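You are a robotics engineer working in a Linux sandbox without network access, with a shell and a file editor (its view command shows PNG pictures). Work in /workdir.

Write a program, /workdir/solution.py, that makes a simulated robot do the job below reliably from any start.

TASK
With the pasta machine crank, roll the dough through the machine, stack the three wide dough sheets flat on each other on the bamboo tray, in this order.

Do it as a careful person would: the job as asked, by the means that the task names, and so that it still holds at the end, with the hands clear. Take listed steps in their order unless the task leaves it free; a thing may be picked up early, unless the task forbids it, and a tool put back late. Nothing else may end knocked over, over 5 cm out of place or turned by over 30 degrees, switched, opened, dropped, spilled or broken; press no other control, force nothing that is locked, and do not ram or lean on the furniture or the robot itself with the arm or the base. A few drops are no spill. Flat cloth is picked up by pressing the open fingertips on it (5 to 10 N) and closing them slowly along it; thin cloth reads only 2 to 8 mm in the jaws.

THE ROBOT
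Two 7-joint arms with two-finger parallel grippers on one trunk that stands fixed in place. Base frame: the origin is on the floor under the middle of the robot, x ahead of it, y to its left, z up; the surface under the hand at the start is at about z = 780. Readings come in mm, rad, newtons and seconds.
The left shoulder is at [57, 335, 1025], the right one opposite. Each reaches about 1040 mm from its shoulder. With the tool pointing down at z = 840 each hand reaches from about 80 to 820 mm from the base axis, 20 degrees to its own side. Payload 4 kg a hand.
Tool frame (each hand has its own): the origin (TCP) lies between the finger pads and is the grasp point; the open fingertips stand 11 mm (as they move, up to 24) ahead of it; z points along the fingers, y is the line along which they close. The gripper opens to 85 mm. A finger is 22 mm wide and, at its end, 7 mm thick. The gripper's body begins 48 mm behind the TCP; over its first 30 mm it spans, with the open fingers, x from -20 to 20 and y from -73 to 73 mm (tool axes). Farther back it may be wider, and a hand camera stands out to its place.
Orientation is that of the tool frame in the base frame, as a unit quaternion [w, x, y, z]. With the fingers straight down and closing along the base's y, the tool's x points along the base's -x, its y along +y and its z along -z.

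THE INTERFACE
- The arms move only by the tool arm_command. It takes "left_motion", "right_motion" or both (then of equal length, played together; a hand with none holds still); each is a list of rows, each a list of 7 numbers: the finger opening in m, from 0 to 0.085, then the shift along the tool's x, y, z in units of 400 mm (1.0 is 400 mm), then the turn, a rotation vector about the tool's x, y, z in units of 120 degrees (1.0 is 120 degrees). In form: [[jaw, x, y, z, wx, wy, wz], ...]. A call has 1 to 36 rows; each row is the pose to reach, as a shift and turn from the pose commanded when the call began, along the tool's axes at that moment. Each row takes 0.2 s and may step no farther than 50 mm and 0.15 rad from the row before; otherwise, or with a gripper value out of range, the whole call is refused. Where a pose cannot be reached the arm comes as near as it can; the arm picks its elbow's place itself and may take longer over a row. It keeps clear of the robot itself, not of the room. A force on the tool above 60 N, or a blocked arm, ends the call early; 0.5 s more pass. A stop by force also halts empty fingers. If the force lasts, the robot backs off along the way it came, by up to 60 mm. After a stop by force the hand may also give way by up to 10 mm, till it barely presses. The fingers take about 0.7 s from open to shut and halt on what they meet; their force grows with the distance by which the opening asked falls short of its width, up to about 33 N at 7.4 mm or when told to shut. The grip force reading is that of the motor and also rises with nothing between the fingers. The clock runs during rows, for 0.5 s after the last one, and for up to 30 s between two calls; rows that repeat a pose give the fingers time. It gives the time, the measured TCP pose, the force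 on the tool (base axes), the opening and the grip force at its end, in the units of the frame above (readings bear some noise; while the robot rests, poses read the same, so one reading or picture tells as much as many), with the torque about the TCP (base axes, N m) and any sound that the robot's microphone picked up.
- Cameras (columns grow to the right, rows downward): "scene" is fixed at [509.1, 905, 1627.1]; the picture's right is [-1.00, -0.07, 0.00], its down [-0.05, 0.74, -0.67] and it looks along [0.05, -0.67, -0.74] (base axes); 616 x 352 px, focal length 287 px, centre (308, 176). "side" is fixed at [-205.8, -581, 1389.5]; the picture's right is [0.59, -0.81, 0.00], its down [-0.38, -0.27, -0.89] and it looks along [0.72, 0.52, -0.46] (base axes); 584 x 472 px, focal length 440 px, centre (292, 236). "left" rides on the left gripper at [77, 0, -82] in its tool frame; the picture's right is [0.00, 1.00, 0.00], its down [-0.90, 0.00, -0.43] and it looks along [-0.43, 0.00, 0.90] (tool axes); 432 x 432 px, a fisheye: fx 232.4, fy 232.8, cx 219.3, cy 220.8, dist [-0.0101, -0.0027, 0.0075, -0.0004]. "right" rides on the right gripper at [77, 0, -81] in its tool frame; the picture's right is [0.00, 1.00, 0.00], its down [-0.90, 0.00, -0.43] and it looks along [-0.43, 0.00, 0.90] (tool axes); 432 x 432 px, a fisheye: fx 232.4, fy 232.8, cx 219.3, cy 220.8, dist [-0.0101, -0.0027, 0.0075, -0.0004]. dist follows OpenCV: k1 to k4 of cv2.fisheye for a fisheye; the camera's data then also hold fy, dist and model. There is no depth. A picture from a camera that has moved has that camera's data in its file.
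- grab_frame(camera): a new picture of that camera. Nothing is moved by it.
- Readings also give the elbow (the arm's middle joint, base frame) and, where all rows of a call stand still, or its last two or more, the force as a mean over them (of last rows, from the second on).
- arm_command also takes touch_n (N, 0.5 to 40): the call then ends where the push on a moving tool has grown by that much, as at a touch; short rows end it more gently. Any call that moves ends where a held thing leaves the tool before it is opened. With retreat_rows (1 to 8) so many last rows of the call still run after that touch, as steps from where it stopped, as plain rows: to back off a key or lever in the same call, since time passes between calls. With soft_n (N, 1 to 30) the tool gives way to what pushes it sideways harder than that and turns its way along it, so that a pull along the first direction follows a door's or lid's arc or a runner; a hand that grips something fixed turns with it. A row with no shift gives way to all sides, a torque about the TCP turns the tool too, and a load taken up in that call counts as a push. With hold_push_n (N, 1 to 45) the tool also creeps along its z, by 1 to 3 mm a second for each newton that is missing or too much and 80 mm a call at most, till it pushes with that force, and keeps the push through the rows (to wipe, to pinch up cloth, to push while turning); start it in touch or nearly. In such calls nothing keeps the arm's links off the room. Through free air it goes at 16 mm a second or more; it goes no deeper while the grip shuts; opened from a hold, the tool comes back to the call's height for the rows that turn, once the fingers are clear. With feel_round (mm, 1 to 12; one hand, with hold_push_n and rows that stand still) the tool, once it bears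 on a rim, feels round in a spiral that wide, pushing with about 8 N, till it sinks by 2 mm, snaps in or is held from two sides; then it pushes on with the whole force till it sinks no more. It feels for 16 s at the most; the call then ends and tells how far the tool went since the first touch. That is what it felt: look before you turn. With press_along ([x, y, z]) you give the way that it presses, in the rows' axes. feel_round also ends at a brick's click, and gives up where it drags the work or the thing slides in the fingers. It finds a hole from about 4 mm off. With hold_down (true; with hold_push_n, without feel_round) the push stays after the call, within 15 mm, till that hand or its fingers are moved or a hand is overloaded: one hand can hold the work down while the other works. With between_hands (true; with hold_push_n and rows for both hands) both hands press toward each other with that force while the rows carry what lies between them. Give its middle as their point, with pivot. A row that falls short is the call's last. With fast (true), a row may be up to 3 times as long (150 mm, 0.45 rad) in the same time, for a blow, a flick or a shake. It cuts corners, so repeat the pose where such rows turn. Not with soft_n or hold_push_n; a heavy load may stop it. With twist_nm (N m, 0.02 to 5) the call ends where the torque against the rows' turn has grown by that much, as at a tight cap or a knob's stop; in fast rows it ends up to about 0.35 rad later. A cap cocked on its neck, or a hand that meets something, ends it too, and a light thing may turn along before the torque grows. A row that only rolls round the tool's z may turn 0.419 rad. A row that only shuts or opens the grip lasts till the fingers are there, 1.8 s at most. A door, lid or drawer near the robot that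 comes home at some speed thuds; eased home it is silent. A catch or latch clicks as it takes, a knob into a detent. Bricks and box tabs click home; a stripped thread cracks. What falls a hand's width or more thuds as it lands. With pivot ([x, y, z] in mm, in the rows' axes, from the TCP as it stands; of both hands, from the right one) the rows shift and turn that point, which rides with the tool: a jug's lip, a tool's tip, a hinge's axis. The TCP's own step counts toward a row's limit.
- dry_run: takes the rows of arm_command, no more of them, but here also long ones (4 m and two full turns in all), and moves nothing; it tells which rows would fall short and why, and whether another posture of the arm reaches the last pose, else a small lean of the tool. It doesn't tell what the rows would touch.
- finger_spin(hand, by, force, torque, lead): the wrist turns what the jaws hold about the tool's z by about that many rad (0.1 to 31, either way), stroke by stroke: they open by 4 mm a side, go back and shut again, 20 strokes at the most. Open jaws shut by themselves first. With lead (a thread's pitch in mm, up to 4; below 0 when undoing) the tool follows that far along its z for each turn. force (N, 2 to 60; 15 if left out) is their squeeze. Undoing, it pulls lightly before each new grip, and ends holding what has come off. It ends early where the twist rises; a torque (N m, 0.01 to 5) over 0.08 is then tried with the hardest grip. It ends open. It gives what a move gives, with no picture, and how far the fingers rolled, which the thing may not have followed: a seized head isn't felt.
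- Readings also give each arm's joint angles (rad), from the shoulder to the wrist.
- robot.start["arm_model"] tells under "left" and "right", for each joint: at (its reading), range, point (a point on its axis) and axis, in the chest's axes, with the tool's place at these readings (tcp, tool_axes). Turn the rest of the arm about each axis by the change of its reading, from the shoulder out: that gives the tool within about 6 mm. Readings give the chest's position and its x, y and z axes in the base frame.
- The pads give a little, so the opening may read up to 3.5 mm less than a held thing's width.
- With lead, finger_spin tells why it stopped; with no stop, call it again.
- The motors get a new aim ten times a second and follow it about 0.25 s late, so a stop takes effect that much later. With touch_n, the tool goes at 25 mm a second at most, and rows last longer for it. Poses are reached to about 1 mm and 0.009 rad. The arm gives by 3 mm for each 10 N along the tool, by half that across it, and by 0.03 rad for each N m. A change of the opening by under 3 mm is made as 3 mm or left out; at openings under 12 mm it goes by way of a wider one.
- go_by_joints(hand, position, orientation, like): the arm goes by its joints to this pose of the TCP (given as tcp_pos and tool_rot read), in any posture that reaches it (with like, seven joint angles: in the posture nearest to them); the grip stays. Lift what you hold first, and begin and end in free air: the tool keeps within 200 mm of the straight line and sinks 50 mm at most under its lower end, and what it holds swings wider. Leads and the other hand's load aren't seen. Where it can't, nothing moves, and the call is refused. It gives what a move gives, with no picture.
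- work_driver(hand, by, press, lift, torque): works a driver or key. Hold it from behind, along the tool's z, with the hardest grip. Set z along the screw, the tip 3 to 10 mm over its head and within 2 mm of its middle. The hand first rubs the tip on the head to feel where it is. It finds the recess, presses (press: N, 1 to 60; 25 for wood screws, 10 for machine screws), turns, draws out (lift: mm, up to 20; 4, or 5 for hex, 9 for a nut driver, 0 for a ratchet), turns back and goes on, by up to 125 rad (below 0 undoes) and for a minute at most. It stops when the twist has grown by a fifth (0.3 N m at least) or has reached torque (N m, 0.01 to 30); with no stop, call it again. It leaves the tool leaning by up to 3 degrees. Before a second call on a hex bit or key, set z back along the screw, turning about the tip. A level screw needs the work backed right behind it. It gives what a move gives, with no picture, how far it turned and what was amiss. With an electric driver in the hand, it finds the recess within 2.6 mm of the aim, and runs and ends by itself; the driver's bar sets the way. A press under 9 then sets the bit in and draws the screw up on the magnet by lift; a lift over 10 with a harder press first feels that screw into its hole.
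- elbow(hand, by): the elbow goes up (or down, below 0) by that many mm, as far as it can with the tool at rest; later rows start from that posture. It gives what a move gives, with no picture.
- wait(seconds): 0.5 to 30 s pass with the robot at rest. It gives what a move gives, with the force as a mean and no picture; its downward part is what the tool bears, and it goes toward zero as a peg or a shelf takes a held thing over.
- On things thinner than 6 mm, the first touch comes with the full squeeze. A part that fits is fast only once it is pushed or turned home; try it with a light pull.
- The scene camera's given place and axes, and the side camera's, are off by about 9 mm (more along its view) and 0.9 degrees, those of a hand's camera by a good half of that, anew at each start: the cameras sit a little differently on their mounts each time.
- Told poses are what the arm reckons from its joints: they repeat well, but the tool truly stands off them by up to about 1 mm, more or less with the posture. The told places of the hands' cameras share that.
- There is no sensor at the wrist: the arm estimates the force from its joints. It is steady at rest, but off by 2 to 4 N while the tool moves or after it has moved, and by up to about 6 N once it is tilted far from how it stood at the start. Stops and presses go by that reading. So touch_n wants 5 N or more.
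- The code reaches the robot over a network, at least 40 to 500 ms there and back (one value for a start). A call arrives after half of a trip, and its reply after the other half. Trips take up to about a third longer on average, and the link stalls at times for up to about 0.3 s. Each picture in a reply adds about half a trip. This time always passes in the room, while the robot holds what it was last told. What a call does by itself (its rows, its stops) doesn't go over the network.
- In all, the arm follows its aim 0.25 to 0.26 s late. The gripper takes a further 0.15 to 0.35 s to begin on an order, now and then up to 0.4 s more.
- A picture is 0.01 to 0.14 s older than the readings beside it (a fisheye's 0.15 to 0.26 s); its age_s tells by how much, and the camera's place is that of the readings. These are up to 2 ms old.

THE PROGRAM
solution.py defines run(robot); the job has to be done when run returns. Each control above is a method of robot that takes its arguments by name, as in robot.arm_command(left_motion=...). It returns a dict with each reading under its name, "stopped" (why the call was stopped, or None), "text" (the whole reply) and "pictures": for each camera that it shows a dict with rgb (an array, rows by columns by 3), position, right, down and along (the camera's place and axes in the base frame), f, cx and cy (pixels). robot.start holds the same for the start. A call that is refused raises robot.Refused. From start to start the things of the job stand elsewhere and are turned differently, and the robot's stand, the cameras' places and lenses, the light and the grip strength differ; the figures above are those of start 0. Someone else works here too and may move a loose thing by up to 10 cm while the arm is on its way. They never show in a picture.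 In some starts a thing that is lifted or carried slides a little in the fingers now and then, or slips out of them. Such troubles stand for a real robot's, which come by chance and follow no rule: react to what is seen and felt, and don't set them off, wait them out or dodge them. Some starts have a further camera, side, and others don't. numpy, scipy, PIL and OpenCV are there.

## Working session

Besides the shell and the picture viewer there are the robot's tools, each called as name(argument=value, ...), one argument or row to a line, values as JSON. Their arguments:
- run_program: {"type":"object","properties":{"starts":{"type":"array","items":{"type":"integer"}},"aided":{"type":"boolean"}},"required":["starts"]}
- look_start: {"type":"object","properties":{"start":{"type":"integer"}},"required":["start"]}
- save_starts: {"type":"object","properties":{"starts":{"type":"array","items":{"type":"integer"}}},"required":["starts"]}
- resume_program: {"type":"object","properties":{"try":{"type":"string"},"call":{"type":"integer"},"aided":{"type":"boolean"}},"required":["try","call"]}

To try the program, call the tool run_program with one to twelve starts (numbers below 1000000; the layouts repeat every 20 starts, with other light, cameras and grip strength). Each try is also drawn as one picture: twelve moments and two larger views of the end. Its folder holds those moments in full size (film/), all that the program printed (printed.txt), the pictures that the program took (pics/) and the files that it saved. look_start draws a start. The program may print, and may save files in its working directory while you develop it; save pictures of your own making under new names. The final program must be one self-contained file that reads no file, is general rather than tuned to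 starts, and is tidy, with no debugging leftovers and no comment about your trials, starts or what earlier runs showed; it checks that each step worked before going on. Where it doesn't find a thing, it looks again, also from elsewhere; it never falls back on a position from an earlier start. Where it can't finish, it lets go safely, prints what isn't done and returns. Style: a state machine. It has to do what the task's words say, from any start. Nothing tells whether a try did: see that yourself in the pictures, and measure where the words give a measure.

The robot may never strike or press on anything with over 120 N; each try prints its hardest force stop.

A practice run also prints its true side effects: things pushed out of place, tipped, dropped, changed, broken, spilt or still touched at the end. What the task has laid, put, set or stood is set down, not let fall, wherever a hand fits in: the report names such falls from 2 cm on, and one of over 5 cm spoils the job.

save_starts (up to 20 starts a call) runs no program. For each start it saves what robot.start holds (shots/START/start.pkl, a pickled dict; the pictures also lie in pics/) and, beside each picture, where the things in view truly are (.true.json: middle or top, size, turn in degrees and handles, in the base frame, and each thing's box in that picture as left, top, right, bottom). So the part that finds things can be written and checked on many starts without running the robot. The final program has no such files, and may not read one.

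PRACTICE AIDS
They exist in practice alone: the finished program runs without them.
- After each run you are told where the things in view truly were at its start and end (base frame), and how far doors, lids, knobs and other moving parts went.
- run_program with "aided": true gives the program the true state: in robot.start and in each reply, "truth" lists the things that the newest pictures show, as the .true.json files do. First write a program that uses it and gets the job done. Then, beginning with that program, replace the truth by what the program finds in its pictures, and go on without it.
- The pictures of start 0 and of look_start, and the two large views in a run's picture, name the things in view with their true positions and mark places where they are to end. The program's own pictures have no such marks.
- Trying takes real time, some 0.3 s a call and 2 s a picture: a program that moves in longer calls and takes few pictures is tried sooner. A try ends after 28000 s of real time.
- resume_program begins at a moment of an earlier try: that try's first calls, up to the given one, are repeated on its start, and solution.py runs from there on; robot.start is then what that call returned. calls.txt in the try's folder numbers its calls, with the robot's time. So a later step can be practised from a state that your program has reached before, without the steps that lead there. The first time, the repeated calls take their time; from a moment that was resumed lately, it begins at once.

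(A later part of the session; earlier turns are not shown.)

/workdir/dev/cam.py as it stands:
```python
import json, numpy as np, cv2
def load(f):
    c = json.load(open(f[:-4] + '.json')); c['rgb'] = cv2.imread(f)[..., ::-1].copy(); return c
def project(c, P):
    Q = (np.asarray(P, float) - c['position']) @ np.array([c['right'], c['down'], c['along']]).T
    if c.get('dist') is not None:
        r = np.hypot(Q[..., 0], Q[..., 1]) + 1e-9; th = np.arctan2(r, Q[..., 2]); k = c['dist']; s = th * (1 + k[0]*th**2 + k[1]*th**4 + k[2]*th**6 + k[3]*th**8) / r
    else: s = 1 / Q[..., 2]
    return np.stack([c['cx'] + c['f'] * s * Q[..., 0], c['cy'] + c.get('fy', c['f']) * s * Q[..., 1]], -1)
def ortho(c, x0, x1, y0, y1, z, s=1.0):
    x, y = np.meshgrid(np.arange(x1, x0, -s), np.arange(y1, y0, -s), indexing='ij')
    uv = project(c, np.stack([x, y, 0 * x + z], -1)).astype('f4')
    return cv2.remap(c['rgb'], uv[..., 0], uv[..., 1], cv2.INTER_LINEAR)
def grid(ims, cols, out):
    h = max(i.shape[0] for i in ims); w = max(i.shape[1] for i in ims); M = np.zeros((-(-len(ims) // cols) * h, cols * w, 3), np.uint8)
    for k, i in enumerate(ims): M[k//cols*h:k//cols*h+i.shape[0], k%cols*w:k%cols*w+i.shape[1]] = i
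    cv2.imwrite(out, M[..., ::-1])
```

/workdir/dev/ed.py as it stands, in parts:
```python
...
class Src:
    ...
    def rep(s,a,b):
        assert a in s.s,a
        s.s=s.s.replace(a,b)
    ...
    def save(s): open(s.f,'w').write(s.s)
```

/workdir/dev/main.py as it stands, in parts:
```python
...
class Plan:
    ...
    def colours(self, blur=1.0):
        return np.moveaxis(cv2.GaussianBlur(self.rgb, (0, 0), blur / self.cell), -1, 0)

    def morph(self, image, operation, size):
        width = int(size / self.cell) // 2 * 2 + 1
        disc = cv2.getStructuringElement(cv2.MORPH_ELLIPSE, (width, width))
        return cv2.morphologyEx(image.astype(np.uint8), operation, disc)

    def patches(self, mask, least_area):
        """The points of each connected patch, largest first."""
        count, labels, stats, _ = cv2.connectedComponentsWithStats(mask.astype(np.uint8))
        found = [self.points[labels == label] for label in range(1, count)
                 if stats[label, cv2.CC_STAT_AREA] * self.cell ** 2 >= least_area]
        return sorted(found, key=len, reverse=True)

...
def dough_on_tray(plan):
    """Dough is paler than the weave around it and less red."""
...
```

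```bash
cd /workdir; cat dev/wrap.py; cat dev/s.sh; cat dev/fin.py; cat dev/skip.py; cat dev/ed.py
```

```text
# ---- dev logging
import time, traceback
np.set_printoptions(precision=1, suppress=True, linewidth=200)
class Spy:
    def __init__(s, robot): s._r = robot; s.truth = robot.start.get('truth'); s.t = robot.start['time']; s.n = 0
    def __getattr__(s, k):
        a = getattr(s._r, k)
        if k in ('start', 'Refused'): return a
        def f(**kw):
            r = a(**kw); s.n += 1
            if r.get('truth'): s.truth = r['truth']
            s.t = r.get('time', s.t)
            if r.get('stopped') and 'touch_n' not in kw: print('<<', r['stopped'][11:17], r['stopped'].split(':')[-1][:32], end='>> ')
            
            return r
        return f
    def things(s, name): return [t for t in ((s.truth if isinstance(s.truth, list) else s.truth['things']) if s.truth else []) if t['name'] == name]
_jaws = Arm.jaws
def jaws(s, w):
    _jaws(s, w)
    if w < 8: print(f'[{w:.1f}]{s.measured.jaw}/{s.squeeze}', end=' ')
Arm.jaws = jaws
def _tap(name, fmt):
    f = globals()[name]
    def g(*a):
        r = f(*a); print(fmt(r), end=' '); return r
    globals()[name] = g
_tap('unchanged', lambda r: 'same' if r else 'MOVED'); _tap('lifted_area', lambda r: f'lifted{r}'); _tap('measure_stack', lambda r: f'stack{np.array(r).astype(int)}'); _tap('dough_piece_at', lambda r: f'piece{int(r)}')
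def run(robot):
    robot = Spy(robot); j = Job(robot); T0 = time.time()
    if 'SETUP' in globals(): SETUP(j)
    def wrap(name):
        f = getattr(j, name)
        def g():
            r = f(); a = j.right
            if name == 'find_crank': print('hub', j.hub, 'spoke', j.spoke, 'yaw', round(yaw_of(j.machine[:, 1]), 1), 'cam', a.camera_offset)
            if name == 'turn_crank': print('hub', j.hub, [c['now'] for c in robot.things('pasta machine crank')], f't{robot.t} wall{time.time()-T0:.0f}')
            if name == 'choose_spot':
                for t in robot.things('bamboo tray'): print('tray err', (j.tray.corner - t['centre'] - turn(Z, t['yaw'] + 90) @ [-210, -175, 0])[:2], end=' ')
                print('tilt', int(a.tilt_for(j.spot)))
            if name in ('pinch', 'lift', 'carry', 'lay'): print(f'{name} {a.measured.jaw}/{a.squeeze}' + f' #{robot.n}' * (name == 'lay'), end=' ')
            if name in ('withdraw', 'check_stack'):
                S = [k for k in robot.things('dough sheet') if k['centre'][1] > 100]
                if S:
                    s = max(S, key=lambda k: k['centre'][2]); print(f"{name[:3]} top{s['top_z']-790:.0f}", np.sort((np.array(s['corners']) - j.spot) @ j.way).astype(int), end=' ')
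                if name == 'check_stack': print(f't{robot.t} wall{time.time()-T0:.0f}')
            return r
        setattr(j, name, g)
    for name in 'find_crank turn_crank choose_spot pinch lift carry lay withdraw check_stack'.split(): wrap(name)
    try: j.run()
    except Exception: tb = traceback.format_exc(); print(tb[-700:]); print(" " * 2500); print(tb[-80:])
    else: print(' ' * 2500)
#!/bin/bash
# compact logs of a batch
for d in $(ls -d runs/$1_start* | sort -t t -k3 -n); do r=$(basename $d); echo -n "${r#*start}: "; grep -v "hub \[" $d/printed.txt | tr '\n' ' ' | tr -s ' ' | sed -E 's/piece0 piece1 //; s/ (same|lifted0)//g; s/pinch [0-9.\/]+/|/g; s/ lift [0-9.\/]+ carry/ c/g; s/ lay [0-9.\/]+//g; s/ t[0-9.]+ wall[0-9]+ \|/ |/g; s/stack\[ ?/[/g; s/The dough is rolled.*/OK/' | cut -c1-${2:-600}; echo; done | grep -v '^$'
import sys,glob,json,numpy as np,cv2; sys.path.insert(0,'dev')
from cam import load,grid
# usage: fin.py 0NN -> last close left view of each run of the batch
ims=[]
for d in sorted(sum((glob.glob(f'runs/{a}*') for a in sys.argv[1:]),[])):
    F=[f[:-5]+'.png' for f in sorted(glob.glob(f'{d}/pics/*_left.json')) if json.load(open(f))['position'][2]<1030 and abs(json.load(open(f))['right'][2])<0.1]
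    im=load(F[-1])['rgb'][90:270,70:400].copy() if F else np.zeros((180,330,3),np.uint8)
    cv2.putText(im,d[5:],(3,12),0,0.45,(255,255,255),1); ims.append(im)
grid(ims,4,'/tmp/a.png')

def SETUP(j):
    def skip(): j.rolled = True; return j.choose_spot
    j.turn_crank = skip
import re
class Src:
    def __init__(s,f='dev/main.py'): s.f=f; s.s=open(f).read()
    def rep(s,a,b):
        assert a in s.s,a
        s.s=s.s.replace(a,b)
    def method(s,name,new):
        m=re.search(r'    def %s\(self.*?(?=\n    def |\n    @|\n    # [A-Z]\w+\n|\n\ndef |\n\n# -|\n\nclass )'%name,s.s,re.S); assert m,name
        s.s=s.s[:m.start()]+new.strip('\n')+('\n' if new.strip() else '')+s.s[m.end()+(0 if new.strip() else 1):]
    def func(s,name,new):
        m=re.search(r'^def %s\(.*?\n\n\n'%name,s.s,re.S|re.M); assert m,name
        s.s=s.s[:m.start()]+(new.strip('\n')+'\n\n\n' if new.strip() else '')+s.s[m.end():]
    def save(s): open(s.f,'w').write(s.s)
```

```bash
cd /workdir && cat > dev/lint.py <<'EOF'
import ast,sys,re,collections
src=open(sys.argv[1]).read(); t=ast.parse(src)
loads=collections.Counter(); attrs=collections.Counter()
for n in ast.walk(t):
    if isinstance(n,ast.Name) and isinstance(n.ctx,ast.Load): loads[n.id]+=1
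    if isinstance(n,ast.Attribute) and isinstance(n.ctx,ast.Load): attrs[n.attr]+=1
for n in t.body:
    if isinstance(n,(ast.Import,ast.ImportFrom)):
        for a in n.names:
            k=(a.asname or a.name)
            if not loads[k]: print('unused import',k)
    if isinstance(n,ast.Assign):
        for k in ast.walk(n):
            if isinstance(k,ast.Name) and isinstance(k.ctx,ast.Store) and not loads[k.id]: print('unused const',k.id)
    if isinstance(n,(ast.FunctionDef,ast.ClassDef)) and not loads[n.name]: print('unused def',n.name)
    if isinstance(n,ast.ClassDef):
        for m in n.body:
            if isinstance(m,ast.FunctionDef) and not attrs[m.name] and m.name!='__init__': print('unused method',m.name)
for n in ast.walk(t):
    if isinstance(n,ast.Attribute) and isinstance(n.ctx,ast.Store) and not attrs[n.attr]: print('unused attr',n.attr)
    if isinstance(n,ast.FunctionDef):
        L={k.id for k in ast.walk(n) if isinstance(k,ast.Name) and isinstance(k.ctx,ast.Load)}
        S={k.id for k in ast.walk(n) if isinstance(k,ast.Name) and isinstance(k.ctx,ast.Store)}|{a.arg for a in n.args.args}
        for k in S-L-{'_','self'}: print('unused local',n.name,k)
for i,l in enumerate(src.split('\n'),1):
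    if len(l)>120: print('long',i,len(l))
EOF
python3 dev/lint.py dev/main.py; ls runs | tail -3; diff <(cat dev/main.py dev/wrap.py) solution.py && echo same
```

```text
unused def run
unused local spot_tray blue
long 450 121
long 889 122
037_start109
037_start110
037_start111
same
```

```bash
cd /workdir && python3 - <<'EOF'
import sys; sys.path.insert(0,'dev')
from ed import Src
s=Src()
s.rep("red, green, blue = plan.colours(8)","red, green, _ = plan.colours(8)")
s.rep("""    for patch in plan.patches(plan.morph(plan.morph(dough_on_tray(plan), cv2.MORPH_CLOSE, 5), cv2.MORPH_OPEN, 33), 3000):
""","""    mask = plan.morph(plan.morph(dough_on_tray(plan), cv2.MORPH_CLOSE, 5), cv2.MORPH_OPEN, 33)
    for patch in plan.patches(mask, 3000):
""")
s.rep("""        print('Not done: ' + '; '.join(self.faults) if self.faults else 'The dough is rolled and the sheets are stacked.')
""","""        if self.faults:
            print('Not done: ' + '; '.join(self.faults))
        else:
            print('The dough is rolled and the sheets are stacked.')
""")
s.save()
EOF
python3 dev/lint.py dev/main.py; cp dev/main.py solution.py; cp dev/main.py dev/main_v1.py; python3 -c "import solution"
```

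```text
unused def run
```

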